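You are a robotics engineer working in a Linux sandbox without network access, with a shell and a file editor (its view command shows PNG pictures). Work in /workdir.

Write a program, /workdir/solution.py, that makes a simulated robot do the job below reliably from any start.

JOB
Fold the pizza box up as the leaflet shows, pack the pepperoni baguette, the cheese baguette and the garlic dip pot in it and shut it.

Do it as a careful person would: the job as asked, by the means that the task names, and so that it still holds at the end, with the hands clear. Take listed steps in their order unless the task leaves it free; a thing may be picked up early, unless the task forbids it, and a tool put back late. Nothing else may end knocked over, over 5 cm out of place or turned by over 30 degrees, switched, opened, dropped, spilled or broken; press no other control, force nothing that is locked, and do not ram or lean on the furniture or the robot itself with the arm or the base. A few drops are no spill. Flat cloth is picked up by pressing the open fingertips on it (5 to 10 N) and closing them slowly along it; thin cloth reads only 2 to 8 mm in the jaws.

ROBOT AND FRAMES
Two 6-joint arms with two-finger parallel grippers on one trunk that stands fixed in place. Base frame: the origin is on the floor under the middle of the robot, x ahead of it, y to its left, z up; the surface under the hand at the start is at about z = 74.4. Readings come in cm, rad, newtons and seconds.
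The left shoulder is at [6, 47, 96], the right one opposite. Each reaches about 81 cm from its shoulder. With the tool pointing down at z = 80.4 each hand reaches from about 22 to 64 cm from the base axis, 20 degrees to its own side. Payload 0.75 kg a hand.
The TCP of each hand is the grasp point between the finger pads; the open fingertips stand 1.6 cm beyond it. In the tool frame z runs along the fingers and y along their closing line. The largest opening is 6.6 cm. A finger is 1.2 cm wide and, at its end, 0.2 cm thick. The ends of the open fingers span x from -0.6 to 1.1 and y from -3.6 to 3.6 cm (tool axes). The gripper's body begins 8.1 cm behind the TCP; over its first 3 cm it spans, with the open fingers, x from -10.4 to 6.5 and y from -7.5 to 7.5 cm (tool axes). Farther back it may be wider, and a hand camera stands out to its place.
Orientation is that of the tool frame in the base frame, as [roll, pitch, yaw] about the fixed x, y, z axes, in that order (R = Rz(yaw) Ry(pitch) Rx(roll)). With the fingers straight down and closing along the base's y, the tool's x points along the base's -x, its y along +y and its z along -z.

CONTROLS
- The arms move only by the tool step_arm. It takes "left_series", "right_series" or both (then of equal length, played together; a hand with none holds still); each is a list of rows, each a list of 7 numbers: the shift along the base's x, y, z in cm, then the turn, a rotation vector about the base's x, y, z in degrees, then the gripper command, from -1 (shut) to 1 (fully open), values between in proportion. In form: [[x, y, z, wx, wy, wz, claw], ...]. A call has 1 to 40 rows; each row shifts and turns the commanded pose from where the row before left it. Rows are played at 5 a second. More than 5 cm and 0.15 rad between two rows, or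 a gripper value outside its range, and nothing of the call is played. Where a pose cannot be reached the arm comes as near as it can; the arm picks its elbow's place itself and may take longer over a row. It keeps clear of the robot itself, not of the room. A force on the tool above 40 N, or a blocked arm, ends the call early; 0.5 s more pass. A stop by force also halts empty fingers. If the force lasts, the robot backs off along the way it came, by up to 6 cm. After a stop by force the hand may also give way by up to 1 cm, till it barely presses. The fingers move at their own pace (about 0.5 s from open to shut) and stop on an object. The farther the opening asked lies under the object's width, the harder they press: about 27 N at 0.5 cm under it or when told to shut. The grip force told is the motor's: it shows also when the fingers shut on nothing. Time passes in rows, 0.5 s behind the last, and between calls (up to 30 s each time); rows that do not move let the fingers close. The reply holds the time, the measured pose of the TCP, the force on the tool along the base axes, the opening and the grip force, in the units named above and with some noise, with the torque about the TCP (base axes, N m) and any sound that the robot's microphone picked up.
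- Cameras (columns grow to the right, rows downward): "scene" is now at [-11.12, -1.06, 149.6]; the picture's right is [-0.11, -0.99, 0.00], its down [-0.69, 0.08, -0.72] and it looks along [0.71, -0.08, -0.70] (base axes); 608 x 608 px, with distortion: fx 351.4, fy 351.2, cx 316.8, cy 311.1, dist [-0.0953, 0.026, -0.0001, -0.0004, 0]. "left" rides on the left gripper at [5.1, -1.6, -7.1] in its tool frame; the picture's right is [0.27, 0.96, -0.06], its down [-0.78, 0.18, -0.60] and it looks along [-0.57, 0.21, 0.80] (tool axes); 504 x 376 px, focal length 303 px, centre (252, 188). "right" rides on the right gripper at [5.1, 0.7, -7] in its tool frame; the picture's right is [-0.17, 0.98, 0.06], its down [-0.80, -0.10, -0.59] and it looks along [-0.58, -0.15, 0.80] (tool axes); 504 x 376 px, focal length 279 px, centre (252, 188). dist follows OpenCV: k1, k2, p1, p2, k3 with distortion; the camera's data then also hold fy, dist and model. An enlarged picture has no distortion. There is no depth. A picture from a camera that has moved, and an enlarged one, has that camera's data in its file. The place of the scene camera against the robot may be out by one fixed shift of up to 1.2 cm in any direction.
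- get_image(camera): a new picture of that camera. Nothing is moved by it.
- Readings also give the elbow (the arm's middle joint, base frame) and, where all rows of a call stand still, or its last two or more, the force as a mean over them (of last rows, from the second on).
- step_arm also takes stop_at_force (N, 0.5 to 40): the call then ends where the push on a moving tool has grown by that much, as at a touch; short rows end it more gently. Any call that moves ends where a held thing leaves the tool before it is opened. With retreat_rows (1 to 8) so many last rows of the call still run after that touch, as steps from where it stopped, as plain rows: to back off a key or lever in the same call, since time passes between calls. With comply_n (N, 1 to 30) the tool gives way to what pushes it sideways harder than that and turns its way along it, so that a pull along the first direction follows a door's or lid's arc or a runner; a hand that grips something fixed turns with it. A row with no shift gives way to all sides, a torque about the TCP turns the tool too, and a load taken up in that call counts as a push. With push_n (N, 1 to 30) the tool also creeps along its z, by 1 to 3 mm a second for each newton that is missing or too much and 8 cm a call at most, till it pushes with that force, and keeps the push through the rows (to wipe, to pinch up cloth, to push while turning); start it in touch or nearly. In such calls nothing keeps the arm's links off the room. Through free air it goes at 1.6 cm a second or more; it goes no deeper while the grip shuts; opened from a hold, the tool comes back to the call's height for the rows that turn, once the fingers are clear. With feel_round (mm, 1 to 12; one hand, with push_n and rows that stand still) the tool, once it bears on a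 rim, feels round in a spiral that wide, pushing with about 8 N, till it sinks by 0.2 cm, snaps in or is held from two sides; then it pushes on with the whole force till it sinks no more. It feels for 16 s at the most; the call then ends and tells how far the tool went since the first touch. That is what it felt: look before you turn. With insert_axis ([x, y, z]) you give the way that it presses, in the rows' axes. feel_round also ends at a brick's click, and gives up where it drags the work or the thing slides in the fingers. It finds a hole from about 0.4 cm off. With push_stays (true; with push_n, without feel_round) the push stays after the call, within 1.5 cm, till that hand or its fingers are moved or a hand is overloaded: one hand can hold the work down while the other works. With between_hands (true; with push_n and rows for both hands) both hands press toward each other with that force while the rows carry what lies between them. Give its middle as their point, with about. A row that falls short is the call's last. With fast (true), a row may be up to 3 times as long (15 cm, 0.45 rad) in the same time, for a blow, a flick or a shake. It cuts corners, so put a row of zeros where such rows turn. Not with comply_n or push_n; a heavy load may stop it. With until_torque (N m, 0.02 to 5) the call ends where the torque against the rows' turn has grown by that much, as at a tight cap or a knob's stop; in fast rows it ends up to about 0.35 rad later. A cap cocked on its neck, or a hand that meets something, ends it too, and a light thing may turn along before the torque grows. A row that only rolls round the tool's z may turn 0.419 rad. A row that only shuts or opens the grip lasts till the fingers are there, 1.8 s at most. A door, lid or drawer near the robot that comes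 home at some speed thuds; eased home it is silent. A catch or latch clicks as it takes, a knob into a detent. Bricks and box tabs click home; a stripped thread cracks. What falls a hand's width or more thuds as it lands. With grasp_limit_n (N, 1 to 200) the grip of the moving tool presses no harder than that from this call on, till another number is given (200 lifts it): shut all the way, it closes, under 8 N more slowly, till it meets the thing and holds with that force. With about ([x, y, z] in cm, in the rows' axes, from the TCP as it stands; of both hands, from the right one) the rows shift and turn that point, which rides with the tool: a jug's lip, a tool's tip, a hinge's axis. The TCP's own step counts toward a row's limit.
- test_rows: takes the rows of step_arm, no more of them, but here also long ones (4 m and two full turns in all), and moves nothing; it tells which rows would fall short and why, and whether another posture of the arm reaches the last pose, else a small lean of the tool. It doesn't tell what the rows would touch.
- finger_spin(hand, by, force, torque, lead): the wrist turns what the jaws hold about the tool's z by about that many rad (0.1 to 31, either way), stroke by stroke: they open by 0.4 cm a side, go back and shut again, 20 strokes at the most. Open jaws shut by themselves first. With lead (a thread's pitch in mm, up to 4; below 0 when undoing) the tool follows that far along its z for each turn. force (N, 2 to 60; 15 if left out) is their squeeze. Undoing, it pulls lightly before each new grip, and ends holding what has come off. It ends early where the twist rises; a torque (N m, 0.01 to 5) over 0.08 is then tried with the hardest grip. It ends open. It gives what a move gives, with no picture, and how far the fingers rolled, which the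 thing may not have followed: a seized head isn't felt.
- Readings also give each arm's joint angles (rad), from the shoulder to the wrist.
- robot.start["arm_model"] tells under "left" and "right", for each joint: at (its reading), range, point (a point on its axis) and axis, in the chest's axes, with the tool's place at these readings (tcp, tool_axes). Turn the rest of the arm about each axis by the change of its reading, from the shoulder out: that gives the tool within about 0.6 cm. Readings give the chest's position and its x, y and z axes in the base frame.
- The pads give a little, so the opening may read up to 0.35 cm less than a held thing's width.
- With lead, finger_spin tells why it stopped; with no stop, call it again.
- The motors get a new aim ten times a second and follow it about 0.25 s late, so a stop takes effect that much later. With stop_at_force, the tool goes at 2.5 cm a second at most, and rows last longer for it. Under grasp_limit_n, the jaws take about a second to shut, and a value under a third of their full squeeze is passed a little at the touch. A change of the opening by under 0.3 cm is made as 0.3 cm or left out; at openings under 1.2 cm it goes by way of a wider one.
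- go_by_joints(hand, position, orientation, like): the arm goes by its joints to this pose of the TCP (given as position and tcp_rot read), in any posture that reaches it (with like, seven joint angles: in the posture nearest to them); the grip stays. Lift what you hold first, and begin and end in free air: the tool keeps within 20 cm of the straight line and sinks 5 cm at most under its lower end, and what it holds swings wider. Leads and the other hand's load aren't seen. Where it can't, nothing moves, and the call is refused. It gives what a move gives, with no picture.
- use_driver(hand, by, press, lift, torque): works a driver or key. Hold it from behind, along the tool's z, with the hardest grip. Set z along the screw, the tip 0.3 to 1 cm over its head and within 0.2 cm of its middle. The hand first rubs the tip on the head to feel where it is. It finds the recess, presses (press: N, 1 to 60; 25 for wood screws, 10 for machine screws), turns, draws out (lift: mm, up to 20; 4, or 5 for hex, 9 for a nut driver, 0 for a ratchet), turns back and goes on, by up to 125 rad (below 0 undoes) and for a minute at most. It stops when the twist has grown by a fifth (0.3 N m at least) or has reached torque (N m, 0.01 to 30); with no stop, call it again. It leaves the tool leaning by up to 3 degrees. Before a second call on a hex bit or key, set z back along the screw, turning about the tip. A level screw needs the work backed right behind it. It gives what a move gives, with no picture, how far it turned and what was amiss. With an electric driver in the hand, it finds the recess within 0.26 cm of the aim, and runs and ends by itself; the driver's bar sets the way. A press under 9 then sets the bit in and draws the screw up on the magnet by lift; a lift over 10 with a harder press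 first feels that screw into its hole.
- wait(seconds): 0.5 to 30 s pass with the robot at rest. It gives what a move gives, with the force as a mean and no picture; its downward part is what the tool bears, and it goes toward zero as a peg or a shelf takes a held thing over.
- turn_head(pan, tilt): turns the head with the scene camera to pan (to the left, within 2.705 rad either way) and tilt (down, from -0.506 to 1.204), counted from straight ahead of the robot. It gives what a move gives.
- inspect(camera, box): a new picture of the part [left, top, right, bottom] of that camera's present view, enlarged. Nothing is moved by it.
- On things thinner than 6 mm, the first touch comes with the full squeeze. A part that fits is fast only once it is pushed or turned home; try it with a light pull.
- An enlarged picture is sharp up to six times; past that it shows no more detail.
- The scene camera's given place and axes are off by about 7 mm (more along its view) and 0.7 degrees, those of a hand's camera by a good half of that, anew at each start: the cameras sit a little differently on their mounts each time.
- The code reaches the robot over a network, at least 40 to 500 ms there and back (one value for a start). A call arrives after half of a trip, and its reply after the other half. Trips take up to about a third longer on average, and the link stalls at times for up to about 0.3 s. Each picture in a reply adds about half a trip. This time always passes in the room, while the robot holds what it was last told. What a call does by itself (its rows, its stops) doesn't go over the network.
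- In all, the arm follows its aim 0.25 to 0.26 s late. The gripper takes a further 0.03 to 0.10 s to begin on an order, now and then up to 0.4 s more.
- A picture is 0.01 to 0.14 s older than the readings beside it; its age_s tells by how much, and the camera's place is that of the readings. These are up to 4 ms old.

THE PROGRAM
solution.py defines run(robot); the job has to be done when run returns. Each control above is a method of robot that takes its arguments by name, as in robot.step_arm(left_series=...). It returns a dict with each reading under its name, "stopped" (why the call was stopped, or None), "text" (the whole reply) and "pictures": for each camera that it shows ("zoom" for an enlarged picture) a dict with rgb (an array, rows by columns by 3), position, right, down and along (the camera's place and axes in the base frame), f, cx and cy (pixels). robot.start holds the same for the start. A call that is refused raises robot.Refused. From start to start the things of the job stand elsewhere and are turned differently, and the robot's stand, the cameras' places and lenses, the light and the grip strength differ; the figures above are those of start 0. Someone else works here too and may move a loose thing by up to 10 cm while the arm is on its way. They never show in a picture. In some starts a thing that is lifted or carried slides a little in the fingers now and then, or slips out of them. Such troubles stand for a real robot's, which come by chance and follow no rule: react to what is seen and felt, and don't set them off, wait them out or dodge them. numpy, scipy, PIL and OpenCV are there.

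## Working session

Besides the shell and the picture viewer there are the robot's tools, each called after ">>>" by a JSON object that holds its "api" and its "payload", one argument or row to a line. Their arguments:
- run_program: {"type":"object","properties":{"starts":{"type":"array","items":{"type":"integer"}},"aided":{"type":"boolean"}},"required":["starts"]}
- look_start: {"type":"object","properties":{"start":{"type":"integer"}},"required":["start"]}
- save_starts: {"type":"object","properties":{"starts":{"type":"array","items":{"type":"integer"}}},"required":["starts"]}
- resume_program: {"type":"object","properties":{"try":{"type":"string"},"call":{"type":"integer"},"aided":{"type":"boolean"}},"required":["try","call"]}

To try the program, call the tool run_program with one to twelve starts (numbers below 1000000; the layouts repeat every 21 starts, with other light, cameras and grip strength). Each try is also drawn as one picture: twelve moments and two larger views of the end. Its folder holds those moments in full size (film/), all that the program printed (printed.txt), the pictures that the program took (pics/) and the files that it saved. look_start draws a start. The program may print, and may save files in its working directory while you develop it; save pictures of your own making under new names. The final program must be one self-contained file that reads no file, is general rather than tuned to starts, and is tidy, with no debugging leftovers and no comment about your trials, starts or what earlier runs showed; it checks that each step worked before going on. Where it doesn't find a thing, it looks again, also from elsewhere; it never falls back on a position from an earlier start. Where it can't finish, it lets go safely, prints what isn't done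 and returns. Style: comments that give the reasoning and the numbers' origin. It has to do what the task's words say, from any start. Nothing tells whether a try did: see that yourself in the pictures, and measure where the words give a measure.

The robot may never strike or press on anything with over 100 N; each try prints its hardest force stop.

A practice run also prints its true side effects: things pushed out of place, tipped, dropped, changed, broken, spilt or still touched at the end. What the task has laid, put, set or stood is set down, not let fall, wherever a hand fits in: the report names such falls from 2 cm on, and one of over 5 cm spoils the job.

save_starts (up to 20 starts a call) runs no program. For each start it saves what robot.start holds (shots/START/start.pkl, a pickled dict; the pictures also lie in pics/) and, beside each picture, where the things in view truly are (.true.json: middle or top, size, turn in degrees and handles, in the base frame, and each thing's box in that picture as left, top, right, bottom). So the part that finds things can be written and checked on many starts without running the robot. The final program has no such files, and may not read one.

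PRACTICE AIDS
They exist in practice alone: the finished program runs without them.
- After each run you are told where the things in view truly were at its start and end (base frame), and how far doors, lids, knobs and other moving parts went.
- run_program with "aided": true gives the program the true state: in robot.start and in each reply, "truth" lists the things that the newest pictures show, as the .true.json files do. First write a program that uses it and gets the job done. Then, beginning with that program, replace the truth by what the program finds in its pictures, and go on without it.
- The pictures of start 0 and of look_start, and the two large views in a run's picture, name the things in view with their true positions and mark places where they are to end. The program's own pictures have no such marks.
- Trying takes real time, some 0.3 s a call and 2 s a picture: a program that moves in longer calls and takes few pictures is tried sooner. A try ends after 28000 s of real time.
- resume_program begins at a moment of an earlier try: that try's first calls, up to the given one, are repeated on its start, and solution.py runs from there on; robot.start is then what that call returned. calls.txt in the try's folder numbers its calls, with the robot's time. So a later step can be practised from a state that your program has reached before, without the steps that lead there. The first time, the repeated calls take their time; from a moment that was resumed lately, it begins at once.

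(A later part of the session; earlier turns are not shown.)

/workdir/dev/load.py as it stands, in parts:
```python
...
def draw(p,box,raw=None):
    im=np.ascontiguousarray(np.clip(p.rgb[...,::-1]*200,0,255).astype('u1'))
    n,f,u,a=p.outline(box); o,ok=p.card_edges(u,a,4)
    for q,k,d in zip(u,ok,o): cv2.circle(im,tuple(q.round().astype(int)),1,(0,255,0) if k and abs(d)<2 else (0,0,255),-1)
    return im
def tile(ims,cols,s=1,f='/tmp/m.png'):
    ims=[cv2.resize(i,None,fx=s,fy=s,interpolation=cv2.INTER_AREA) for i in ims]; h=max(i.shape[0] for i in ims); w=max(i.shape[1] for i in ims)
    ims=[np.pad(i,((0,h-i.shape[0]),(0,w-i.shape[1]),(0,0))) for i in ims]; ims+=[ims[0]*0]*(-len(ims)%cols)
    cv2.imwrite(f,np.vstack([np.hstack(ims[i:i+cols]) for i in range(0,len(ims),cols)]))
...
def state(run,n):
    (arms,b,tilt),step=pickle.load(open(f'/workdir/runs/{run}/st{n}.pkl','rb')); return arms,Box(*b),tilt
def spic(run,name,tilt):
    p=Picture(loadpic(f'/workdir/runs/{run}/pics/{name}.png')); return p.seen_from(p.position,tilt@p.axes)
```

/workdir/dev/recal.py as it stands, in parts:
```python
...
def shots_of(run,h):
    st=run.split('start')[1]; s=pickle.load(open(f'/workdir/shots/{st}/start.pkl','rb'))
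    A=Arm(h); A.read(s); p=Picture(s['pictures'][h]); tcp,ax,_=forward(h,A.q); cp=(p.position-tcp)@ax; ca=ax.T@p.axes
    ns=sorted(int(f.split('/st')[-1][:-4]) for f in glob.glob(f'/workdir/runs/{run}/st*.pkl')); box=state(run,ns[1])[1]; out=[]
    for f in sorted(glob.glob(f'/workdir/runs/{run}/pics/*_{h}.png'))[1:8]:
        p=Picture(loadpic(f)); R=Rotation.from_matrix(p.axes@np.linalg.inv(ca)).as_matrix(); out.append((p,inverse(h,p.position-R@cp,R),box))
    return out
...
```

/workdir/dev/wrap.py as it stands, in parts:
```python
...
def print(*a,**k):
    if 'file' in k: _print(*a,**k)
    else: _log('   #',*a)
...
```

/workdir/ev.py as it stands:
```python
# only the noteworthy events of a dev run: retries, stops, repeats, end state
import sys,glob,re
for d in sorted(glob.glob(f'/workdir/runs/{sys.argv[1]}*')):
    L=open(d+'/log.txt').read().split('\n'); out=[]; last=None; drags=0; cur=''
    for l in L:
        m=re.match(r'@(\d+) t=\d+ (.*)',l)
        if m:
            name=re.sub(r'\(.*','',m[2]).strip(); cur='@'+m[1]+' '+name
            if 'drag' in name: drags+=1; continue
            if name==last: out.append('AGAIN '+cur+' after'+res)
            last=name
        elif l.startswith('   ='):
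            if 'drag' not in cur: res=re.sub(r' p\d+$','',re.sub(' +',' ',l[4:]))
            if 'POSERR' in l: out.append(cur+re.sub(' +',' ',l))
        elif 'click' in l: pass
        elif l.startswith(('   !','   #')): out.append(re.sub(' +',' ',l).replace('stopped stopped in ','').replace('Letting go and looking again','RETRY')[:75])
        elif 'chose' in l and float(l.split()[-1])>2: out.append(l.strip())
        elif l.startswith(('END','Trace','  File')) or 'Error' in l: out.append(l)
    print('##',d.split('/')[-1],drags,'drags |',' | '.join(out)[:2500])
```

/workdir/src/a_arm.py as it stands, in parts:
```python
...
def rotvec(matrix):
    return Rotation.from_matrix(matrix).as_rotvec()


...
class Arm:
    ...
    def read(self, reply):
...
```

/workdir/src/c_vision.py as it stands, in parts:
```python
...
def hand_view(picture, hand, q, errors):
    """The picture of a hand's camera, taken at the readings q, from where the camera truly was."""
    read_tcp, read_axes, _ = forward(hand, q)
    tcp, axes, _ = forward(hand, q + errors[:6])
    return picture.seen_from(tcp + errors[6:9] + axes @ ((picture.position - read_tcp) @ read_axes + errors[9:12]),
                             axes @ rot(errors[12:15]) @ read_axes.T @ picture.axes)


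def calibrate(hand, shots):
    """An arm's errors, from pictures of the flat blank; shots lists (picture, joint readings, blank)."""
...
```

```bash
cd /workdir && python3 ev.py 078; grep -c . runs/078_start206/log.txt; tail -25 runs/078_start206/log.txt | cut -c1-200
```

```text
## 078_start206 7 drags |  ! 22 calibrate_arm left hand row 26 (row 26: the arm would meet the robot' |  ! 48 calibrate_arm right hand row 17 (row 17: the arm would meet the robot | chose drag_box l [10, 0] 1 strain 4.0 |  ! 85 drag_box left hand row 2 (row 2: the arm would meet the robot's body; |  ! 86 drag_box left hand row 1 (row 1: the arm would meet the robot's body; | chose drag_box l [10, 30] 1 strain 3.1 |  ! 426 roll_front_over row 3 (right hand): the force on the tool passed its |  ! 431 roll_front_over row 5 (right hand): the force on the tool passed its |  ! 434 roll_front_over row 9 (right hand): the force on the tool passed its |  ! 437 roll_front_over row 5 (right hand): the force on the tool passed its |  ! 439 roll_front_over row 11 (right hand): the force on the tool passed it |  ! 441 roll_front_over row 11 (right hand): the force on the tool passed it |  ! 444 roll_front_over row 3 (right hand): the force on the tool passed its |  ! 446 roll_front_over row 12 (right hand): the force on the tool passed it |  ! 448 roll_front_over row 11 (right hand): the force on the tool passed it |  ! 450 roll_front_over row 5 (right hand): the force on the tool passed its |  ! 452 roll_front_over row 5 (right hand): the force on the tool passed its |  ! 454 roll_front_over row 6 (right hand): the force on the tool passed its |  ! 456 roll_front_over row 6 (right hand): the force on the tool passed its |  ! 459 roll_front_over row 3 (right hand): the force on the tool passed its |  ! 461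 roll_front_over row 6 (right hand): the force on the tool passed its |  ! 463 roll_front_over row 6 (right hand): the force on the tool passed its |  ! 466 roll_front_over row 3 (right hand): the force on the tool passed its |  ! 469 roll_front_over row 2 (right hand): the force on the tool passed its |  ! 472 roll_front_over row 3 (right hand): the force on the tool passed its |  ! 474 roll_front_over row 6 (right hand): the force on the tool passed its |  ! 476 roll_front_over row 6 (right hand): the force on the tool passed its | AGAIN @484 roll_front_over after [39.6 -5.4] -3 fw=53(52) top=80(58) in=20(4) |  # RETRY: the right hand does not get to its place. | AGAIN @504 roll_front_over after [39.6 -5.4] -3 fw=54(52) top=72(58) in=20(5) |  ! 876 tuck_lid_in row 3 (right hand): the force on the tool passed its lim |  # RETRY: something keeps the lid from going down. | AGAIN @882 close_lid after [43.6 -6.8] -4 top=81(95) in=97(84) bw=87(86) lid=83(83) flap=62(87) |  ! 917 tuck_lid_in row 4 (
## 078_start210 3 drags |  ! 372 roll_front_over row 3 (right hand): the force on the tool passed its | AGAIN @509 fold_wing -1 after [ 40.9 -14. ] -2 bw=0(1) wL=88(89) |  # RETRY: the cheese baguette did not come along. | AGAIN @633 put_in cheese baguette after [ 41.1 -14.9] -2 |  # RETRY: the cheese baguette did not come along. | AGAIN @656 put_in cheese baguette after [ 41.1 -14.9] -2 |  # RETRY: the cheese baguette did not come along. | AGAIN @681 put_in cheese baguette after [ 41.1 -14.9] -2 |  # The box is folded, packed and shut. | END 790 t=1758 sL=90 sR=92 feL=90 feR=90 beL=89 beR=90 fw=89 top=83 in=96 bw=88 lid=94 wL=96 wR=101 flap=86
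## 078_start211 5 drags |  ! 31 calibrate_arm left hand row 15 (row 15: the arm would meet the robot' |  # The box is folded, packed and shut. | END 737 t=1926 sL=90 sR=91 feL=90 feR=90 beL=90 beR=90 fw=89 top=84 in=95 bw=88 lid=94 wL=91 wR=101 flap=86
126
   = [43.6 -7. ] -4 p815
@773 t=2024 put_in cheese baguette (array([ 25.4, -39. ]), -36, 6.4)  8.0
   = [43.6 -7. ] -4 p847
@804 t=2084 put_in garlic dip pot (array([-7.7, 46.4]), -60, 4.4)  0
   = [43.6 -7. ] -4 p877
@831 STEP shut
@831 t=2142 close_lid
     chose tuck_lid_in r [] 1 strain 1.2
   ! 876 tuck_lid_in stopped stopped in row 3 (right hand): the force on the tool passed its limit at 40 N (the re
   # Letting go and looking again: something keeps the lid from going down.
   = [43.6 -6.8] -4 top=81(95) in=97(84) bw=87(86) lid=83(83) flap=62(87) p933
@882 t=2286 close_lid
     chose tuck_lid_in r [] 1 strain 0.9
   ! 917 tuck_lid_in stopped stopped in row 4 (right hand): the force on the tool passed its limit at 40 N (the re
   ! 918 tuck_lid_in stopped stopped in row 7 (right hand): the force on the tool passed its limit at 47 N (the re
   # Letting go and looking again: something keeps the lid from going down.
   = [43.7 -7.1] -4 bw=87(86) lid=83(83) p976
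@924 t=2407 close_lid
     chose tuck_lid_in r [] 1 strain 1.0
   ! 960 tuck_lid_in stopped stopped in row 4 (right hand): the force on the tool passed its limit at 40 N (the re
   ! 962 tuck_lid_in stopped stopped in row 4 (right hand): the force on the tool passed its limit at 44 N (the re
   # Letting go and looking again: something keeps the lid from going down.
   = [43.7 -7.4] -4 bw=87(86) lid=83(83) p1020
   # Stopped: the lid does not stay shut. Not done: shutting the box.
END 968 t=2532 sL=90 sR=91 feL=90 feR=90 beL=89 beR=89 fw=89 top=95 in=84 bw=86 lid=83 wL=93 wR=91 flap=87
```

```bash
cd /workdir && grep -v "   !" runs/078_start206/log.txt | cut -c1-150 | head -75
```

```text
@0 STEP set_up
food 39,39:4.4/0.43 57,-43:5.7/0.86 66,-47:6.3/0.50 81,32:6.8/1.00
   = [36.8 -7.6] 31 p38
cal left 7 0.67 [-1.1  0.4 -0.3  0.9  2.6 -4.9] [ 0.8 -0.3  0.1  0.3  0.2 -0.1]
   = [36.8 -7.6] 31 p73
cal right 7 0.80 [-1.7 -0.5  0.2  3.7 -1.8  1.1] [-1.7 -0.5 -0.3  0.7 -0.3 -0.9]
@56 STEP fold_sides
@57 t=145 raise_ear
   = [36.8 -7.5] 31 feR=8(12) p98
@77 t=188 drag_box 42,-11,-4
     chose drag_box l [10, 0] 1 strain 4.0
   = [ 35.8 -11.8] 23 p126
@101 t=239 drag_box 42,-11,-4
     chose drag_box l [10, 30] 1 strain 3.1
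   = [ 41.9 -12.5] 3 p151
@123 t=290 crease_near_side
   = [ 42.6 -12.3] 1 sL=25(24) feR=24(27) p179
@148 t=354 fold_side -1
   = [ 42.8 -12. ] 1 sL=80(79) p203
@170 t=436 flatten_ear
   = [ 42.6 -12. ] 1 feR=2(8) p215
@181 t=476 drag_box 40.5,-7,-4
   = [40.7 -7. ] -4 p234
@199 t=518 crease_far_side
   = [40.9 -6.6] -3 sR=17(22) p255
@219 t=579 fold_side 1
   = [40.7 -6.3] -4 sR=83(80) p280
@240 STEP fold_ears
@241 t=660 fold_ear -1 -1 near front ear
   = [40.6 -6.1] -4 sL=78(79) feL=92(92) p304
@264 t=724 fold_ear 1 -1 far front ear
   = [40.6 -5.9] -4 sR=77(74) feR=96(94) p328
@287 t=788 fold_ear -1 1 near back ear
   = [40.6 -6.1] -4 sL=78(79) beL=96(93) p352
@310 t=846 fold_ear 1 1 far back ear
   = [40.6 -6.2] -5 sR=77(72) beR=96(95) p376
@333 t=911 stand_side_up -1
   = [40.6 -6.2] -5 sL=80(79) p393
@350 t=952 stand_side_up 1
   = [40.5 -5.7] -5 sR=83(81) p410
@366 STEP fold_front
@367 t=993 crease_front_wall
   = [39.9 -5.7] -4 fw=10(12) p431
@387 t=1051 crease_top_strip
   = [39.9 -5.9] -4 fw=15(21) top=63(56) p456
@411 t=1134 roll_front_over
   = [39.6 -5.4] -3 fw=53(52) top=80(58) in=20(4) p531
@484 t=1285 roll_front_over
   # Letting go and looking again: the right hand does not get to its place.
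   = [39.6 -5.4] -3 fw=54(52) top=72(58) in=20(5) p551
@504 t=1331 roll_front_over
   = [39.2 -5.7] -2 sL=80(89) fw=90(90) top=16(80) in=20(99) p582
@534 STEP fold_lid_edges
@535 t=1399 crease_wing 1
   = [39.8 -6.5] -3 bw=1(2) wR=14(17) p602
@555 t=1458 drag_box 42,-15,4
   = [ 42.2 -15.7] 3 bw=1(1) p622
@575 t=1507 fold_wing 1
   = [ 42.2 -15.8] 4 bw=1(1) wR=93(92) p643
@596 t=1561 drag_box 43.5,-15,4
   = [ 43.5 -15.2] 4 bw=1(1) p660
@613 t=1602 crease_wing -1
   = [ 43.9 -15.3] 5 bw=2(8) wL=17(16) p680
@633 t=1658 fold_wing -1
   = [ 44.  -15.9] 4 bw=0(1) wL=94(94) p702
@655 t=1715 drag_box 40.5,-19,4
   = [ 40.8 -19.5] 4 bw=1(2) p720
@673 t=1758 crease_back_wall
   = [ 40.9 -20. ] 3 bw=13(14) p740
@693 t=1812 fold_flap
   = [ 40.9 -20.9] 3 bw=11(12) flap=63(61) p761
@714 t=1866 drag_box 43.5,-7,-4
   = [43.6 -7. ] -4 bw=10(12) p782
@736 STEP pack
@742 t=1932 put_in pepperoni baguette (array([ 16.2, -35.8]), 14, 5.8)  -8.0
```

```bash
cd /workdir && cat v.sh; grep -n "^@" runs/078_start206/v.txt | grep -E "roll|crease_top|STEP|crease_wing" | head -20
```

```text
# sh v.sh RUN FROM TO : verbose log between two @marks
sed -n "/^@$2 /,/^@$3 /p" runs/$1/v.txt | sed 's/  */ /g; s/\[ /[/g; s/ \]/]/g; s/\. / /g; s/\.\]/]/g; s/\b0\././g' | cut -c1-140
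1:@0 STEP set_up
9:@56 STEP fold_sides
123:@240 STEP fold_ears
214:@366 STEP fold_front
228:@387 t=1051 crease_top_strip
245:@411 t=1134 roll_front_over
312:@484 t=1285 roll_front_over
327:@504 t=1331 roll_front_over
353:@534 STEP fold_lid_edges
354:@535 t=1399 crease_wing 1
401:@613 t=1602 crease_wing -1
476:@736 STEP pack
515:@831 STEP shut
```

```bash
cd /workdir && sh v.sh 078_start206 411 535 | sed 's/roll_front_o[ver]*//; s/stopped stopped in row \([0-9]*\) (right hand): the force on the tool passed its limit at/STOP r\1/; s/(the re.*//'
```

```text
@411 t=1134 
 chose  l [45, 0] 1 strain .0
 414  l [0 3 2] e [.1 -.2 0] F [-7 7 4] w4.0 top=56
 415  l [0 3 .6] e [0 -.1 .2] F [3 -2 13] w4.0
 press l [.03 2.88 .76]
 chose  r [] 1 strain .0
 418  r [0 -22 6] e [.1 -.1 .1] F [-7 -2 4] w6.6
 419  r [0 -16 1.3] e [-.1 -.1 -.1] F [-5 -3 5] w6.6
 420  r [0 -14.6 .7] e [-0 .1 -0] F [-7 -4 5] w6.6
 421  r [0 -11.5 4] e [.1 .1 .3] F [0 -4 -9] w6.6 fw=75
 422  r [0 -10.9 4.1] e [.1 .1 .7] F [-10 -7 17] w4.7 fw=83
 423  r [0 -10.9 4.1] e [.1 .3 .7] F [-1 -3 23] w4.6 feL=95 fw=87
 424  r [0 -10.9 4.1] e [.1 .3 .7] F [-7 -4 31] w4.5
 425  r [0 -11 4.1] e [.1 .3 .5] F [-7 -7 28] w4.7 fw=85 top=62
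 ! 426  STOP r3 40 N 
 427  r [0 -11 4.1] e [.2 .1 1.2] F [4 3 0] w4.7 top=63
 428  r [0 -11 4.1] e [.3 .3 .5] F [-6 -7 12] w4.6 sL=83 sR=83 feL=102 feR=101 top=73 in=6
 429  r [0 -11 4.1] e [.3 .5 .4] F [-3 -5 12] w4.6 sL=89 sR=89 feL=106 feR=104 fw=87 top=87 in=8
 430  r [0 -11 3.2] e [.2 .6 1.4] F [2 5 33] w4.2 feR=106 fw=90 in=6
 ! 431  STOP r5 46 N 
 432  r [0 -11 3.2] e [.2 .8 1.4] F [4 6 3] w4.2 feL=108 top=84
 433  r [0 -11 3.2] e [.2 .8 1.4] F [-2 -4 15] w4.2
 ! 434  STOP r9 47 N 
 435  r [0 -11 2.4] e [.3 .8 2.2] F [-2 -2 2] w4.0 feL=105
 436  r [0 -11 2.4] e [.3 .8 2.2] F [-9 -9 26] w3.7
 ! 437  STOP r5 40 N 
 438  r [0 -11 2.4] e [.3 .8 2.2] F [4 6 1] w3.7
 ! 439  STOP r11 46 N (the r
 440  r [0 -11 1.8] e [.5 .9 2.8] F [-4 -5 1] w3.4 feL=104
 ! 441  STOP r11 52 N (the r
 442  r [0 -11 1.8] e [.5 .9 2.8] F [4 4 2] w3.0 feR=103
 443  r [0 -11 1.8] e [.5 .9 2.8] F [-10 -8 36] w3.0
 ! 444  STOP r3 53 N 
 445  r [0 -11 1.5] e [.6 1 3.1] F [-1 -3 0] w3.1 feL=102
 ! 446  STOP r12 47 N (the r
 447  r [0 -11 1.5] e [.7 .9 3.1] F [0 0 1] w2.4
 ! 448  STOP r11 40 N (the r
 449  r [0 -11 1.5] e [.7 .9 3.1] F [3 4 1] w2.4 top=86
 ! 450  STOP r5 54 N 
 451  r [0 -10.4 1.3] e [1.3 .9 3.4] F [-1 -2 2] w1.3 feR=101 top=84 in=4
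 ! 452  STOP r5 54 N 
 453  r [0 -10.4 1.2] e [1.4 1.4 3.7] F [-1 -1 2] w0.0 sL=86 sR=86 feL=104 feR=104 top=80 in=-0 y=-48
 ! 454  STOP r6 40 N 
 455  r [0 -10.4 1] e [1.5 1.5 3.8] F [-6 -8 4] w0.0 feL=102 top=82
 ! 456  STOP r6 40 N 
 457  r [0 -10.4 1] e [1.5 1.5 3.7] F [6 7 4] w0.1 sL=91 sR=91 top=92 in=2
 458  r [0 -10.4 1.3] e [1.5 1.6 3.4] F [5 6 17] w0.0 sL=90 feL=100 feR=101 top=90
 ! 459  STOP r3 54 N 
 460  r [0 -10.4 1.2] e [1.5 1.6 3.5] F [-1 -1 1] w0.0 top=92
 ! 461  STOP r6 40 N 
 462  r [0 -10.4 1] e [1.5 1.6 3.6] F [1 2 2] w0.0 feR=100 top=94
 ! 463  STOP r6 40 N 
 464  r [0 -10.4 1] e [1.5 1.6 3.5] F [2 2 3] w0.0 sL=91 feL=98 top=96 in=4
 465  r [0 -10.4 1.3] e [1.5 1.5 3.4] F [6 7 14] w0.0 feL=96 feR=97 top=92
 ! 466  STOP r3 48 N 
 467  r [0 -10.4 1.2] e [1.5 1.7 3.4] F [-1 0 2] w0.0 top=95
 468  r [0 -10.4 1] e [1.5 1.5 3.5] F [-8 -9 37] w0.0 feL=95 feR=95 top=98 in=8
 ! 469  STOP r2 40 N 
 470  r [0 -10.4 1] e [1.5 1.6 3.5] F [5 7 3] w0.0 top=96 in=4
 471  r [0 -10.4 1.3] e [1.5 1.6 3.2] F [5 7 31] w0.0 top=99 in=11
 ! 472  STOP r3 51 N 
 473  r [0 -10.4 1.2] e [1.5 1.7 3.4] F [-3 -3 2] w0.0 feR=94 top=94 in=7
 ! 474  STOP r6 40 N 
 475  r [0 -10.4 1] e [1.5 1.6 3.5] F [2 3 2] w0.0 feL=92
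 ! 476  STOP r6 40 N 
 477  r [0 -10.4 1] e [1.5 1.7 3.5] F [-4 -3 2] w0.0 top=96
 = [39.6 -5.4] -3 fw=53(52) top=80(58) in=20(4) p531
@484 t=1285 
 chose  l [45, 0] 1 strain .0
 487  l [0 3 2] e [-.1 0 .1] F [-7 8 6] w4.0 sL=79 sR=81 feL=89 feR=89 fw=52 top=58 in=4 x=402 y=-46
 488  l [0 3 .6] e [.1 -.1 .2] F [-4 6 18] w4.0
 press l [.03 2.86 .77]
 chose  r [] 1 strain .0
 491  r [0 -22 6] e [.1 .1 .1] F [-3 -1 4] w6.6
 492  r [0 -16 1.3] e [-.1 -.1 -.1] F [-5 -4 7] w6.6 top=66
 493  r [0 -13.5 3] e [0 -.2 .1] F [-1 -2 -7] w6.6 fw=62 top=64
 494  r [0 -11.5 4] e [-.2 .8 .4] F [-3 -6 -2] w6.6 feL=94 feR=92 fw=85 top=56
 495  r [0 -10.9 4.1] e [0 .2 .7] F [-4 0 18] w4.6 feR=94 top=54
 496  r [0 -10.9 4.1] e [0 .2 .6] F [-7 -2 26] w4.5 fw=87
 497  r [0 -10.9 4.1] e [.1 -1 -1.7] F [-5 -3 6] w4.9 feL=92 fw=65 top=84 in=8
 # Letting go and looking again: the right hand does not get to its place.
 = [39.6 -5.4] -3 fw=54(52) top=72(58) in=20(5) p551
@504 t=1331 
 chose  l [45, 0] 1 strain .0
 507  l [0 3 2] e [.1 -0 -0] F [-7 6 6] w4.0 fw=52 top=58 in=5
 508  l [0 3 .6] e [.2 -0 .2] F [-9 9 18] w4.0
 press l [.16 2.94 .76]
 chose  r [] 1 strain .0
 511  r [0 -22 6] e [.2 -.1 0] F [-7 -1 4] w6.5
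 512  r [0 -16 1.3] e [-.2 -.1 0] F [-6 -4 6] w6.6 top=64
 513  r [0 -13.4 3] e [.2 0 -.1] F [0 0 -8] w6.5 fw=65
 514  r [0 -11.5 4] e [-.2 .6 .4] F [0 -4 -6] w6.6 fw=82 top=58
 515  r [0 -10.9 4.1] e [-.1 .3 .7] F [-11 -6 19] w4.7 feL=96 fw=86
 516  r [0 -10.9 4.1] e [.3 -.9 -1.1] F [1 0 5] w4.9 feL=92 fw=68 top=75 in=6
 517  r [0 -10.9 4.1] e [.2 -.3 -.2] F [0 -1 -10] w5.0 fw=76 top=59 in=5
 518  r [0 -11 4.1] e [-0 -0 0] F [1 -1 -6] w4.9 feL=95 fw=82 top=66
 519  r [0 -11 4.1] e [-0 .3 .1] F [-7 -7 6] w5.0 sL=84 sR=84 feL=107 feR=105 fw=89 top=73 in=10
 520  r [0 -11 4.1] e [-0 .5 .3] F [-4 -8 5] w4.7 sL=89 sR=89 feL=110 feR=108 fw=90 top=84
 521  r [0 -11 3.2] e [-0 .6 .8] F [0 0 16] w4.4 sL=92 sR=92 top=86 in=14
 522  r [0 -11 3.2] e [-0 .6 .8] F [0 2 22] w4.4 in=16
 523  r [0 -11 2.4] e [-0 .7 .8] F [0 4 23] w4.0 feL=104 feR=103 top=66 in=52
 524  r [0 -11 2.4] e [-.3 -.7 -1.8] F [-3 3 14] w3.6 sL=90 sR=90 feL=90 feR=90 top=97 in=62
 525  r [0 -10.4 1.3] e [-1 -0 -.7] F [8 18 -9] w1.3 top=71 in=102 x=396 y=-51
 526  r [0 -10.4 1.2] e [-1 -.1 -.6] F [5 17 -11] w1.1 sL=88 sR=88 top=70 in=109
 527  r [0 -10.4 1] e [-.5 -.3 -.5] F [-16 -6 6] w0.8 top=78 in=102 x=398
 ! 528  heard click, click
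 528  r [0 -10.4 1] e [-.1 -.3 -.5] F [-18 -9 8] w0.9 top=80 in=100 x=400 yaw=-1
 = [39.2 -5.7] -2 sL=80(89) fw=90(90) top=16(80) in=20(99) p582
@534 STEP fold_lid_edges
@535 t=1399 crease_wing 1
```

```bash
cd /workdir && sh v.sh 078_start206 831 882 | tail -22; sh v.sh 078_start206 535 831 | grep -E "top=|in=|^@"
```

```text
 853 follow l [0 2.5 15.1] e [-0 -.3 0] F [-10 7 3] w0.0 lid=39
 857 follow l [0 1 12.9] e [.1 -0 .2] F [-10 8 4] w0.0 lid=50
 858 follow l [0 -.1 10.3] e [-0 -0 .1] F [-10 8 4] w0.0 lid=63
 chose tuck_lid_in r [] 1 strain 1.2
 861 tuck_lid_in r [0 -10.2 15.7] e [.1 0 .1] F [13 15 0] w4.8
 862 tuck_lid_in r [0 -10.5 12] e [-0 -0 0] F [2 1 5] w4.8 lid=65
 chose tuck_lid_in l [45, 0] -1 strain .0
 866 tuck_lid_in l [0 14 3.8] e [-.1 0 0] F [-8 3 5] w5.0
 867 tuck_lid_in l [0 11.3 3.8] e [.1 .2 -.2] F [-9 4 5] w5.0
 868 tuck_lid_in l [0 11.3 3.8] e [-.1 -.1 .2] F [3 -1 -7] w5.0
 869 tuck_lid_in l [0 11.3 3.8] e [-0 0 .1] F [-7 4 5] w5.0
 870 tuck_lid_in r [0 -10.7 9.6] e [0 -0 .1] F [12 10 -3] w4.6 lid=70
 871 tuck_lid_in r [0 -9.7 8.5] e [-.1 .4 .4] F [11 6 -3] w4.0 bw=86 lid=75 flap=80
 872 tuck_lid_in r [0 -9.1 7.9] e [-.3 .4 0] F [3 -1 5] w3.4 beL=90 beR=91 lid=78 flap=96 x=438
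 873 tuck_lid_in r [0 -9.2 6.9] e [-.3 .4 .2] F [2 0 5] w3.4 lid=80 flap=95
 874 tuck_lid_in r [0 -9.3 6] e [-.1 .1 .2] F [1 0 5] w3.4 lid=82 flap=87
 875 tuck_lid_in r [0 -9.7 5.8] e [.1 0 .7] F [-13 -7 20] w3.5 beR=89 top=86 in=93
 ! 876 tuck_lid_in stopped stopped in row 3 (right hand): the force on the tool passed its limit at 40 N (the re
 876 tuck_lid_in r [0 -10 5.8] e [.5 .3 1.4] F [8 4 1] w3.3 top=95 in=84 x=442 y=-60
 # Letting go and looking again: something keeps the lid from going down.
 = [43.6 -6.8] -4 top=81(95) in=97(84) bw=87(86) lid=83(83) flap=62(87) p933
@882 t=2286 close_lid
@535 t=1399 crease_wing 1
 538 crease_wing l [11.3 27 2] e [-.3 .2 -.1] F [-1 0 4] w0.0 in=99 y=-49
@555 t=1458 drag_box 42,-15,4
@575 t=1507 fold_wing 1
@596 t=1561 drag_box 43.5,-15,4
@613 t=1602 crease_wing -1
@633 t=1658 fold_wing -1
@655 t=1715 drag_box 40.5,-19,4
@673 t=1758 crease_back_wall
 682 pinch_front_ r [0 -10.3 2.5] e [-.1 .3 -.1] F [-9 -3 2] w0.9 top=82
@693 t=1812 fold_flap
@714 t=1866 drag_box 43.5,-7,-4
@736 STEP pack
@742 t=1932 put_in pepperoni baguette (array([16.2, -35.8]), 14, 5.8) -8.0
 747 put_in r [16.3 -35.9 4.4] e [-.2 .3 0] F [3 0 4] w6.6 in=97 x=442 y=-62 yaw=-3
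@773 t=2024 put_in cheese baguette (array([25.4, -39]), -36, 6.4) 8.0
@804 t=2084 put_in garlic dip pot (array([-7.7, 46.4]), -60, 4.4) 0
@831 STEP shut
```

```bash
cd /workdir && cat > dev/tuck.py <<'E'
import sys,glob,re,numpy as np
for d in sorted(sum([glob.glob(f'/workdir/runs/{a}*') for a in sys.argv[1:]],[])):
    try: L=open(d+'/v.txt').read().split('\n')
    except: continue
    A={}; out=[]
    for l in L:
        if l.startswith('      '):
            for k,v in re.findall(r'(\w+)=(-?\d+)',l): A[k]=int(v)
            m=re.match(r'\s+(\d+) tuck_lid_in \w \[(.*?)\] e \[(.*?)\] F \[(.*?)\]',l)
            if m:
                p,e,F=[np.array(x.split(),float) for x in m.groups()[1:]]
                if p[1]<0 and p[2]<8.1 and 'flap' in A:
                    a=np.radians(np.cumsum([A['bw'],A['lid'],A['flap']]))
                    y=10.66+np.cos(a)@[4.8,20.3,4]; z=.15+np.sin(a)@[4.8,20.3,4]
                    # where the flap's outer face is at the finger's height, less where the finger is thought to be
                    zf=p[2]+e[2]; yf=y+(zf-z)/np.tan(a[2])-.15/abs(np.sin(a[2]))
                    if z>3.6: out.append(f"{A['lid']}/{A['flap']} {y:.1f},{z:.1f} d{yf-p[1]-e[1]:+.1f} F{F[2]:.0f}")
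    if out: print(d.split('/')[-1][:3]+d.split('start')[-1].rjust(4),' | '.join(out[:5]))
E
python3 dev/tuck.py 066 069 070 072 078; cat > dev/hook.py <<'E'
import sys,glob,re,numpy as np
for d in sorted(sum([glob.glob(f'/workdir/runs/{a}*') for a in sys.argv[1:]],[])):
    try: L=open(d+'/v.txt').read().split('\n')
    except: continue
    out=[]
    for l in L:
        m=re.match(r'\s+(\d+) roll_front_o \w \[(.*?)\] e \[(.*?)\] F \[(.*?)\]',l)
        if m:
            p,e,F=[np.array(x.split(),float) for x in m.groups()[1:]]
            if -11.6<p[1]<-10.6: out.append(f"{p[2]+e[2]:.1f}/{F[2]:.0f}"+('s' if abs(p[1]+10.9)<.01 else ''))
    if out: print(d.split('/')[-1][:3]+d.split('start')[-1].rjust(4),' '.join(out[:12]))
E
python3 dev/hook.py 066 069 070 072 078
```

```text
066 111 79/102 -8.8,6.2 d-0.2 F4 | 81/98 -9.1,5.5 d-0.2 F4 | 83/93 -9.5,4.9 d-0.2 F4
066 114 78/107 -8.4,6.5 d+0.1 F4 | 81/100 -9.0,5.5 d+0.0 F4 | 84/96 -9.3,4.5 d-0.0 F4
066 121 78/104 -8.7,6.5 d+0.0 F4 | 81/102 -8.9,5.5 d+0.0 F4 | 84/97 -9.2,4.5 d+0.0 F3
066 122 77/107 -8.4,6.9 d+0.1 F4 | 81/103 -8.8,5.5 d+0.2 F4 | 83/100 -9.0,4.8 d+0.1 F3 | 86/91 -9.6,3.8 d+0.8 F-6
069 137 78/104 -8.7,6.5 d+0.0 F4 | 81/104 -8.7,5.5 d+0.0 F5 | 82/101 -8.9,5.2 d+0.0 F5
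069 139 78/104 -8.7,6.5 d-0.1 F4 | 82/101 -8.9,5.2 d-0.1 F5 | 84/96 -9.3,4.5 d-0.1 F3
070 105 77/113 -8.1,6.6 d+0.2 F5 | 80/110 -8.4,5.5 d+0.2 F4 | 82/102 -8.9,4.8 d+0.1 F4
070 108 78/105 -8.6,6.5 d+0.2 F4 | 81/106 -8.6,5.5 d+0.1 F4 | 83/102 -8.9,4.8 d+0.2 F5 | 86/91 -9.6,3.8 d+0.9 F-6
070 112 77/105 -8.9,5.9 d-0.3 F5 | 80/105 -8.9,4.8 d-0.3 F3 | 82/102 -9.1,4.1 d-0.2 F5
070 144 78/109 -8.4,6.2 d+0.0 F4 | 81/106 -8.7,5.2 d-0.0 F4 | 83/102 -8.9,4.5 d-0.0 F4
070 145 76/106 -8.8,6.2 d-0.3 F5 | 79/104 -9.0,5.2 d-0.2 F5 | 82/101 -9.2,4.1 d-0.3 F4
070 146 78/105 -8.6,6.5 d+0.1 F4 | 81/105 -8.6,5.5 d+0.1 F4 | 83/98 -9.1,4.8 d+0.1 F4 | 86/90 -9.7,3.8 d+0.7 F-6
072 117 77/105 -8.8,6.2 d-0.1 F5 | 81/105 -8.8,4.8 d-0.1 F4 | 83/98 -9.3,4.1 d-0.1 F3
072 120 79/98 -9.1,6.2 d-0.1 F4 | 81/98 -9.1,5.5 d-0.3 F4 | 83/93 -9.5,4.9 d-0.2 F4
072 127 78/102 -8.8,6.5 d-0.0 F4 | 81/102 -8.9,5.5 d+0.0 F4 | 83/96 -9.3,4.8 d-0.0 F3
072 128 78/108 -8.4,6.5 d+0.1 F2 | 81/105 -8.6,5.5 d-0.0 F3 | 83/94 -9.4,4.8 d-0.0 F5
072 132 77/104 -8.6,6.9 d-0.0 F5 | 81/104 -8.7,5.5 d+0.0 F4 | 83/96 -9.3,4.8 d-0.0 F4 | 86/90 -9.7,3.8 d+0.8 F-5
078 206 78/96 -9.2,6.6 d-0.4 F5 | 80/95 -9.3,5.9 d-0.5 F5 | 82/87 -9.9,5.3 d-0.6 F5 | 82/87 -9.9,5.3 d-0.0 F20 | 82/87 -9.9,5.3 d+0.2 F1
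078 210 78/106 -8.5,6.5 d+0.1 F3 | 81/105 -8.6,5.5 d+0.2 F4 | 83/99 -9.1,4.8 d+0.0 F5 | 86/91 -9.6,3.8 d+0.9 F-5
078 211 78/102 -8.9,6.2 d-0.1 F4 | 81/103 -8.9,5.2 d-0.1 F4 | 84/100 -9.1,4.1 d-0.1 F3
066 111 4.2/-9 4.1/6s 3.9/5s 4.2/-8s 4.1/-5 4.0/4 4.2/5 3.4/11 2.1/7 1.8/7 1.6/7
066 114 4.2/-11 3.9/5s 3.9/-2s 4.1/-9s 4.2/-5 4.4/10 4.5/14 4.0/24 0.8/6
066 116 3.9/-2 4.3/4s 4.1/5s 4.0/4s 3.8/2 4.1/4 4.4/9 4.3/23 4.0/29 0.4/6
066 121 4.2/-11 3.9/4s 4.0/-10s 4.2/-10s 4.1/-5 4.0/4 4.1/5 3.7/14 2.0/7 1.5/5
066 122 4.1/-11 3.9/4s 3.9/0s 4.2/-9s 4.2/-5 4.0/4 4.3/8 3.4/15 2.2/9 1.8/1 1.7/6
069 137 3.9/-12 4.2/5s 3.8/3s 4.0/2s 4.0/-6 4.4/5 4.5/8 4.1/22 3.3/19 1.2/7
069 139 4.2/-8 4.1/6s 4.0/5s 4.0/-5s 4.0/-4 3.9/5 4.4/6 4.2/24 2.3/5 1.6/8 1.5/-1
070 105 4.1/-12 4.2/4s 3.9/5s 3.9/-9s 4.2/-5 3.9/3 4.3/7 3.6/12 2.0/8 1.8/5 1.5/2
070 108 4.2/-9 3.9/4s 3.9/2s 4.1/-2s 4.1/-8 4.2/3 4.2/6 3.4/13 2.3/8 1.7/0 1.6/0 1.6/7
070 112 4.1/-9 4.1/4s 3.9/4s 4.0/-9s 4.1/-5 4.0/5 4.4/8 4.0/21 1.4/8
070 144 4.2/-10 4.0/5s 4.0/3s 4.1/2s 4.0/-5 4.2/4 4.2/7 3.5/15 1.9/7 1.8/6 1.6/4
070 145 4.1/-11 4.0/6s 3.9/5s 4.0/-9s 4.1/-5 4.3/4 4.5/9 4.4/25 4.0/33 0.8/4
070 146 4.1/-11 3.9/5s 3.9/4s 4.1/-11s 4.1/-7 4.2/4 4.3/8 4.2/28 3.6/30 0.8/7
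072 108 4.2/-11 4.0/4s 4.0/0s 4.1/-9s 4.1/-6 4.0/5 4.4/8 4.1/25 1.9/4 1.8/-2 1.5/15 4.2/-7
072 117 4.2/-9 3.8/4s 3.8/-5s 4.1/-9s 4.2/-5 4.2/4 4.3/9 4.3/20 4.1/29 0.9/3
072 120 4.1/1 3.7/7s 3.9/-10s 4.1/-10s 4.0/2 4.4/4 4.4/10 4.1/21 1.3/8
072 127 4.0/-9 3.8/4s 4.0/-9s 4.2/-8s 4.2/-5 3.9/4 4.3/7 3.5/12 2.0/6 1.7/-4 1.7/-5
072 128 4.2/-8 3.9/4s 4.0/3s 4.1/2s 4.0/-6 4.0/4 4.2/6 3.5/13 2.2/7 1.7/1 1.6/5
072 132 4.2/-8 4.0/5s 4.0/-8s 4.1/6s 4.0/-5 4.0/5 4.3/9 3.9/19 1.5/8 1.5/0
078 206 4.3/-9 4.8/17s 4.8/23s 4.8/31s 4.6/28 5.3/0 4.6/12 4.5/12 4.6/33 4.6/3 4.6/15 4.6/2
078 210 4.2/-10 3.9/4s 3.9/-9s 4.1/2s 4.1/-5 4.1/4 4.3/7 3.5/13 1.9/6 1.8/0 1.6/-2
078 211 4.2/-10 4.0/4s 3.9/4s 4.0/2s 4.2/-5 4.1/5 4.5/8 4.1/20 3.2/18 1.2/7
```

```bash
cd /workdir && cat dev/recal.py; cat dev/load.py; for r in 066_start111 070_start112 070_start145 072_start120 070_start105 070_start108 078_start206 078_start210; do echo $r $(grep "^cal right" runs/$r/log.txt | tail -1 | sed 's/  */ /g'); grep "press r" runs/$r/v.txt | awk '{print $NF}' | tr -d ']' | tr '\n' ' '; echo; done
```

```text
# offline re-calibration; predicts press heights (left: fold_side hold, right: first holds)
exec(open('/workdir/dev/load.py').read())
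import re
def shots_of(run,h):
    st=run.split('start')[1]; s=pickle.load(open(f'/workdir/shots/{st}/start.pkl','rb'))
    A=Arm(h); A.read(s); p=Picture(s['pictures'][h]); tcp,ax,_=forward(h,A.q); cp=(p.position-tcp)@ax; ca=ax.T@p.axes
    ns=sorted(int(f.split('/st')[-1][:-4]) for f in glob.glob(f'/workdir/runs/{run}/st*.pkl')); box=state(run,ns[1])[1]; out=[]
    for f in sorted(glob.glob(f'/workdir/runs/{run}/pics/*_{h}.png'))[1:8]:
        p=Picture(loadpic(f)); R=Rotation.from_matrix(p.axes@np.linalg.inv(ca)).as_matrix(); out.append((p,inverse(h,p.position-R@cp,R),box))
    return out
def presses(run):
    "q at the holds on the base, from the logged places"
    out=[]; n=None
    for l in open(f'/workdir/runs/{run}/v.txt'):
        m=re.match(r'@(\d+)',l)
        if m: n=int(m[1])
        m=re.search(r'chose (\w+) (\w) \[(\d+), (\d+)\] (-?1)',l)
        if 'chose' in l: c=m
        m=re.search(r'press (\w) \[(.*)\]',l)
        if m and c and c[1] in('fold_side','fold_ear','stand_side_up','crease_top_strip','crease_far_side','crease_front_wall','fold_wing','crease_back_wall','drag_box') and c[2]==m[1]:
            arms,box,_=state(run,n); h='left' if m[1]=='l' else 'right'; e=arms[h=='right']['errors']; own=1 if (h=='right')==(box.lid_side>0) else -1; fl=int(c[5])
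            ax=box.basis@jaws_x(own*int(c[3]),-own*int(c[4]))*(fl,fl*box.lid_side,1); tip=box.place(np.array(m[2].split(),float))
            T=np.array([.2,0,1.52]) if len(e)==15 else TIP+e[15:]
            out.append((h,inverse(h,tip-ax@T-e[6:9],ax)-e[:6],box,tip[2]-box.origin[2]-.3-.5*abs(ax[2,0]),ax[2,0]))
    return out
if __name__=='__main__':
  for run in sys.argv[1:]:
    P=presses(run)
    for h in HANDS:
        A=Arm(h); A.errors,fit=calibrate(h,shots_of(run,h)); r=[]
        for hh,A.q,box,old,sx in P:
            if hh==h: tip,ax=A.pose(); r.append((old,tip[2]-box.origin[2]-.3-.5*abs(ax[2,0]),sx))
        r=np.array(r); print(run,h[0],'%.2f'%fit,'old %+.2f/%.2f new %+.2f/%.2f'%(r[:,0].mean(),r[:,0].std(),r[:,1].mean(),r[:,1].std()),'up %.1f'%r[:,2].mean(),len(r),A.errors[9:12],A.errors[15:],flush=True)
import glob,pickle,json,sys,time
for f in sorted(glob.glob('/workdir/src/*.py')): exec(compile(open(f).read(),f,'exec'))
np.set_printoptions(precision=2,suppress=True,linewidth=200)
def draw(p,box,raw=None):
    im=np.ascontiguousarray(np.clip(p.rgb[...,::-1]*200,0,255).astype('u1'))
    n,f,u,a=p.outline(box); o,ok=p.card_edges(u,a,4)
    for q,k,d in zip(u,ok,o): cv2.circle(im,tuple(q.round().astype(int)),1,(0,255,0) if k and abs(d)<2 else (0,0,255),-1)
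    return im
def tile(ims,cols,s=1,f='/tmp/m.png'):
    ims=[cv2.resize(i,None,fx=s,fy=s,interpolation=cv2.INTER_AREA) for i in ims]; h=max(i.shape[0] for i in ims); w=max(i.shape[1] for i in ims)
    ims=[np.pad(i,((0,h-i.shape[0]),(0,w-i.shape[1]),(0,0))) for i in ims]; ims+=[ims[0]*0]*(-len(ims)%cols)
    cv2.imwrite(f,np.vstack([np.hstack(ims[i:i+cols]) for i in range(0,len(ims),cols)]))
def loadpic(f):
    c=json.load(open(f.replace('.png','.json'))); c['rgb']=cv2.imread(f)[...,::-1]; return c
SH={'sL':'near side','sR':'far side','feL':'near front ear','feR':'far front ear','beL':'near back ear','beR':'far back ear','fw':'front wall','top':'top strip','in':'inner wall','bw':'back wall','lid':'lid','wL':'near wing','wR':'far wing','flap':'flap'}
def state(run,n):
    (arms,b,tilt),step=pickle.load(open(f'/workdir/runs/{run}/st{n}.pkl','rb')); return arms,Box(*b),tilt
def spic(run,name,tilt):
    p=Picture(loadpic(f'/workdir/runs/{run}/pics/{name}.png')); return p.seen_from(p.position,tilt@p.axes)
066_start111 cal right 7 1.00 [-0.7 0.1 -0.6 3.2 1.7 3.5] [ 1.5 0.4 0.1 -0.1 -0. -0.2]
0.54 0.63  0.62 0.51 0.55 0.61 0.59 0.48 0.48 0.55 0.44 0.59 0.62 0.63 3.02 
070_start112 cal right 14 1.01 [ 0.8 0.1 0.4 -3.2 0.6 -0.3] [ 0.4 0.4 0.9 0.2 -0.3 0.3]
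0.44 0.52 0.48 0.54 0.56 0.61 0.63 0.56 0.79 0.77   
070_start145 cal right 14 1.00 [-0.1 -0. 0.1 0.8 0.4 -1.5] [-0.1 0.9 0.9 0.4 0.1 -0.3]
0.53 0.63 0.66 0.56 0.65 0.68 0.61 0.82  0.84 3.09 
072_start120 cal right 14 0.99 [ 0.2 -0.1 0. -0.1 1.7 -0.7] [ 1.2 1.3 1.9 0.8 0.3 -0.6]
0.52 0.53 0.51 0.53 0.65 0.52 0.53 0.52 0.68 0.78 0.54 0.66  0.62 0.69 0.66 0.68 0.69  
070_start105 cal right 7 1.00 [-0.2 -0.1 -0.2 2. -2.1 4.1] [-1.7 0. 0.6 -0.1 0.2 -0.4]
 0.59 0.67  0.63 0.55 0.64 0.67 0.67 0.66 0.66 0.77 0.75 0.77 3.03 
070_start108 cal right 7 0.81 [-0.4 0. 0.6 1.9 -4.1 -3.6] [-1.2 0.3 1.4 0.3 0.1 0.1]
0.38 0.46 0.47 0.48 0.49 0.61  0.5 0.51 0.59 0.53 0.53  0.87 0.88 0.85 3.11 
078_start206 cal right 7 0.80 [-1.7 -0.5 0.2 3.7 -1.8 1.1] [-1.7 -0.5 -0.3 0.7 -0.3 -0.9]
 0.05 0.06 0.26 0.19 0.24  0.22 0.19 0.43 0.41 0.46 2.92 
078_start210 cal right 7 1.00 [-0.3 -0.1 -0.2 2.1 -2.1 4.4] [-0.5 -0. 2.1 -0.5 -0.2 0.3]
0.65 0.54 0.63 0.59 0.65 0.66 0.63 0.65 0.67  0.67  
```

```bash
cd /workdir && cat > dev/cal2.py <<'E'
exec(open('/workdir/dev/recal.py').read().split("if __name__")[0])
def shots2(run,h):
    fs=sorted(glob.glob(f'/workdir/runs/{run}/pics/*_{h}.png'),key=lambda f:int(f.split('/')[-1].split('_')[0]))
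    return fs
E
ls runs/078_start206/pics | sort -n | head -40 | grep png | tr '\n' ' '; cat runs/078_start206/pics/000_right.json | tr -d ' \n'; echo; cat runs/078_start206/pics/000_scene.json | tr -d ' \n'; ls shots | tr '\n' ' '; grep -h "^cal" runs/07[0-8]*/log.txt runs/06[69]*/log.txt | awk '{print $4}' | sort | tr '\n' ' '
```

```text
000_left.png 000_right.png 000_scene.png 004_scene.png 005_zoom.png 006_zoom.png 007_zoom.png 011_left.png 015_left.png 019_left.png 023_left.png 027_left.png 031_left.png 035_left.png 038_zoom.png 043_right.png 050_right.png 055_right.png 058_right.png 062_right.png {"position":[33.99,-29.73,109.31],"right":[0.1777,0.9813,-0.0737],"down":[0.8007,-0.1006,0.5905],"along":[0.5721,-0.1639,-0.8036],"f":330.8,"cx":252.0,"cy":188.0,"age_s":0.114}
{"position":[-11.67,0.74,148.76],"right":[0.082,-0.9966,0.0],"down":[-0.7571,-0.0623,-0.6503],"along":[0.6481,0.0533,-0.7596],"f":258.8,"cx":322.2,"cy":311.1,"fy":259.4,"dist":[-0.0531,0.0176,-0.0002,0.001,0],"model":"radial","age_s":0.112}0 1 10 106 109 11 110 111 12 13 14 15 16 17 18 19 2 20 21 22 23 3 30 31 33 35 36 4 41 44 5 56 6 7 8 9 0.67 0.77 0.80 0.81 0.81 0.81 0.85 0.87 0.87 0.88 0.88 0.90 0.90 0.90 0.91 0.93 0.93 0.94 0.94 0.95 0.95 0.95 0.96 0.96 0.96 0.97 0.97 0.97 0.98 0.98 0.99 0.99 0.99 0.99 0.99 0.99 0.99 0.99 0.99 0.99 1.00 1.00 1.00 1.00 1.00 1.00 1.00 1.00 1.00 1.00 1.00 1.00 1.00 1.00 1.00 1.01 1.01 1.01 1.01 1.01 
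```

>>> {"api": "save_starts", "payload": {
  "starts": [206,210,211]
}}

```text
shots/206: start.pkl, pics/000_scene.true.json, pics/000_right.true.json, pics/000_left.true.json
shots/210: start.pkl, pics/000_scene.true.json, pics/000_right.true.json, pics/000_left.true.json
shots/211: start.pkl, pics/000_scene.true.json, pics/000_right.true.json, pics/000_left.true.json
```

```bash
cd /workdir && cat > dev/cal2.py <<'E'
exec(open('/workdir/dev/recal.py').read().split("if __name__")[0])
run,h=sys.argv[1:3]
S=shots_of(run,h); e,fit=calibrate(h,S); print(fit,np.degrees(e[:6]),e[6:12],np.degrees(e[12:15]),e[15:],S[0][2].origin,S[0][2].yaw)
ns=sorted(int(f.split('/st')[-1][:-4]) for f in glob.glob(f'/workdir/runs/{run}/st*.pkl')); _,box,tilt=state(run,ns[1]); print(np.degrees(rotvec(tilt)))
tile([draw(hand_view(p,h,q,e),b) for p,q,b in S]+[cv2.resize(draw(spic(run,'005_zoom',tilt),box),(376,376))],4,.75)
E
python3 dev/cal2.py 078_start206 right
```

```text
0.8034993270524899 [-1.74 -0.48  0.18  3.68 -1.78  1.  ] [-1.76 -0.42 -0.36  0.7  -0.28 -0.98] [-0.06  0.19  0.12] [-0.14  0.19  0.37] [36.84 -7.57 73.22] 31.185265698129665
[-0.05 -0.58  0.  ]
```

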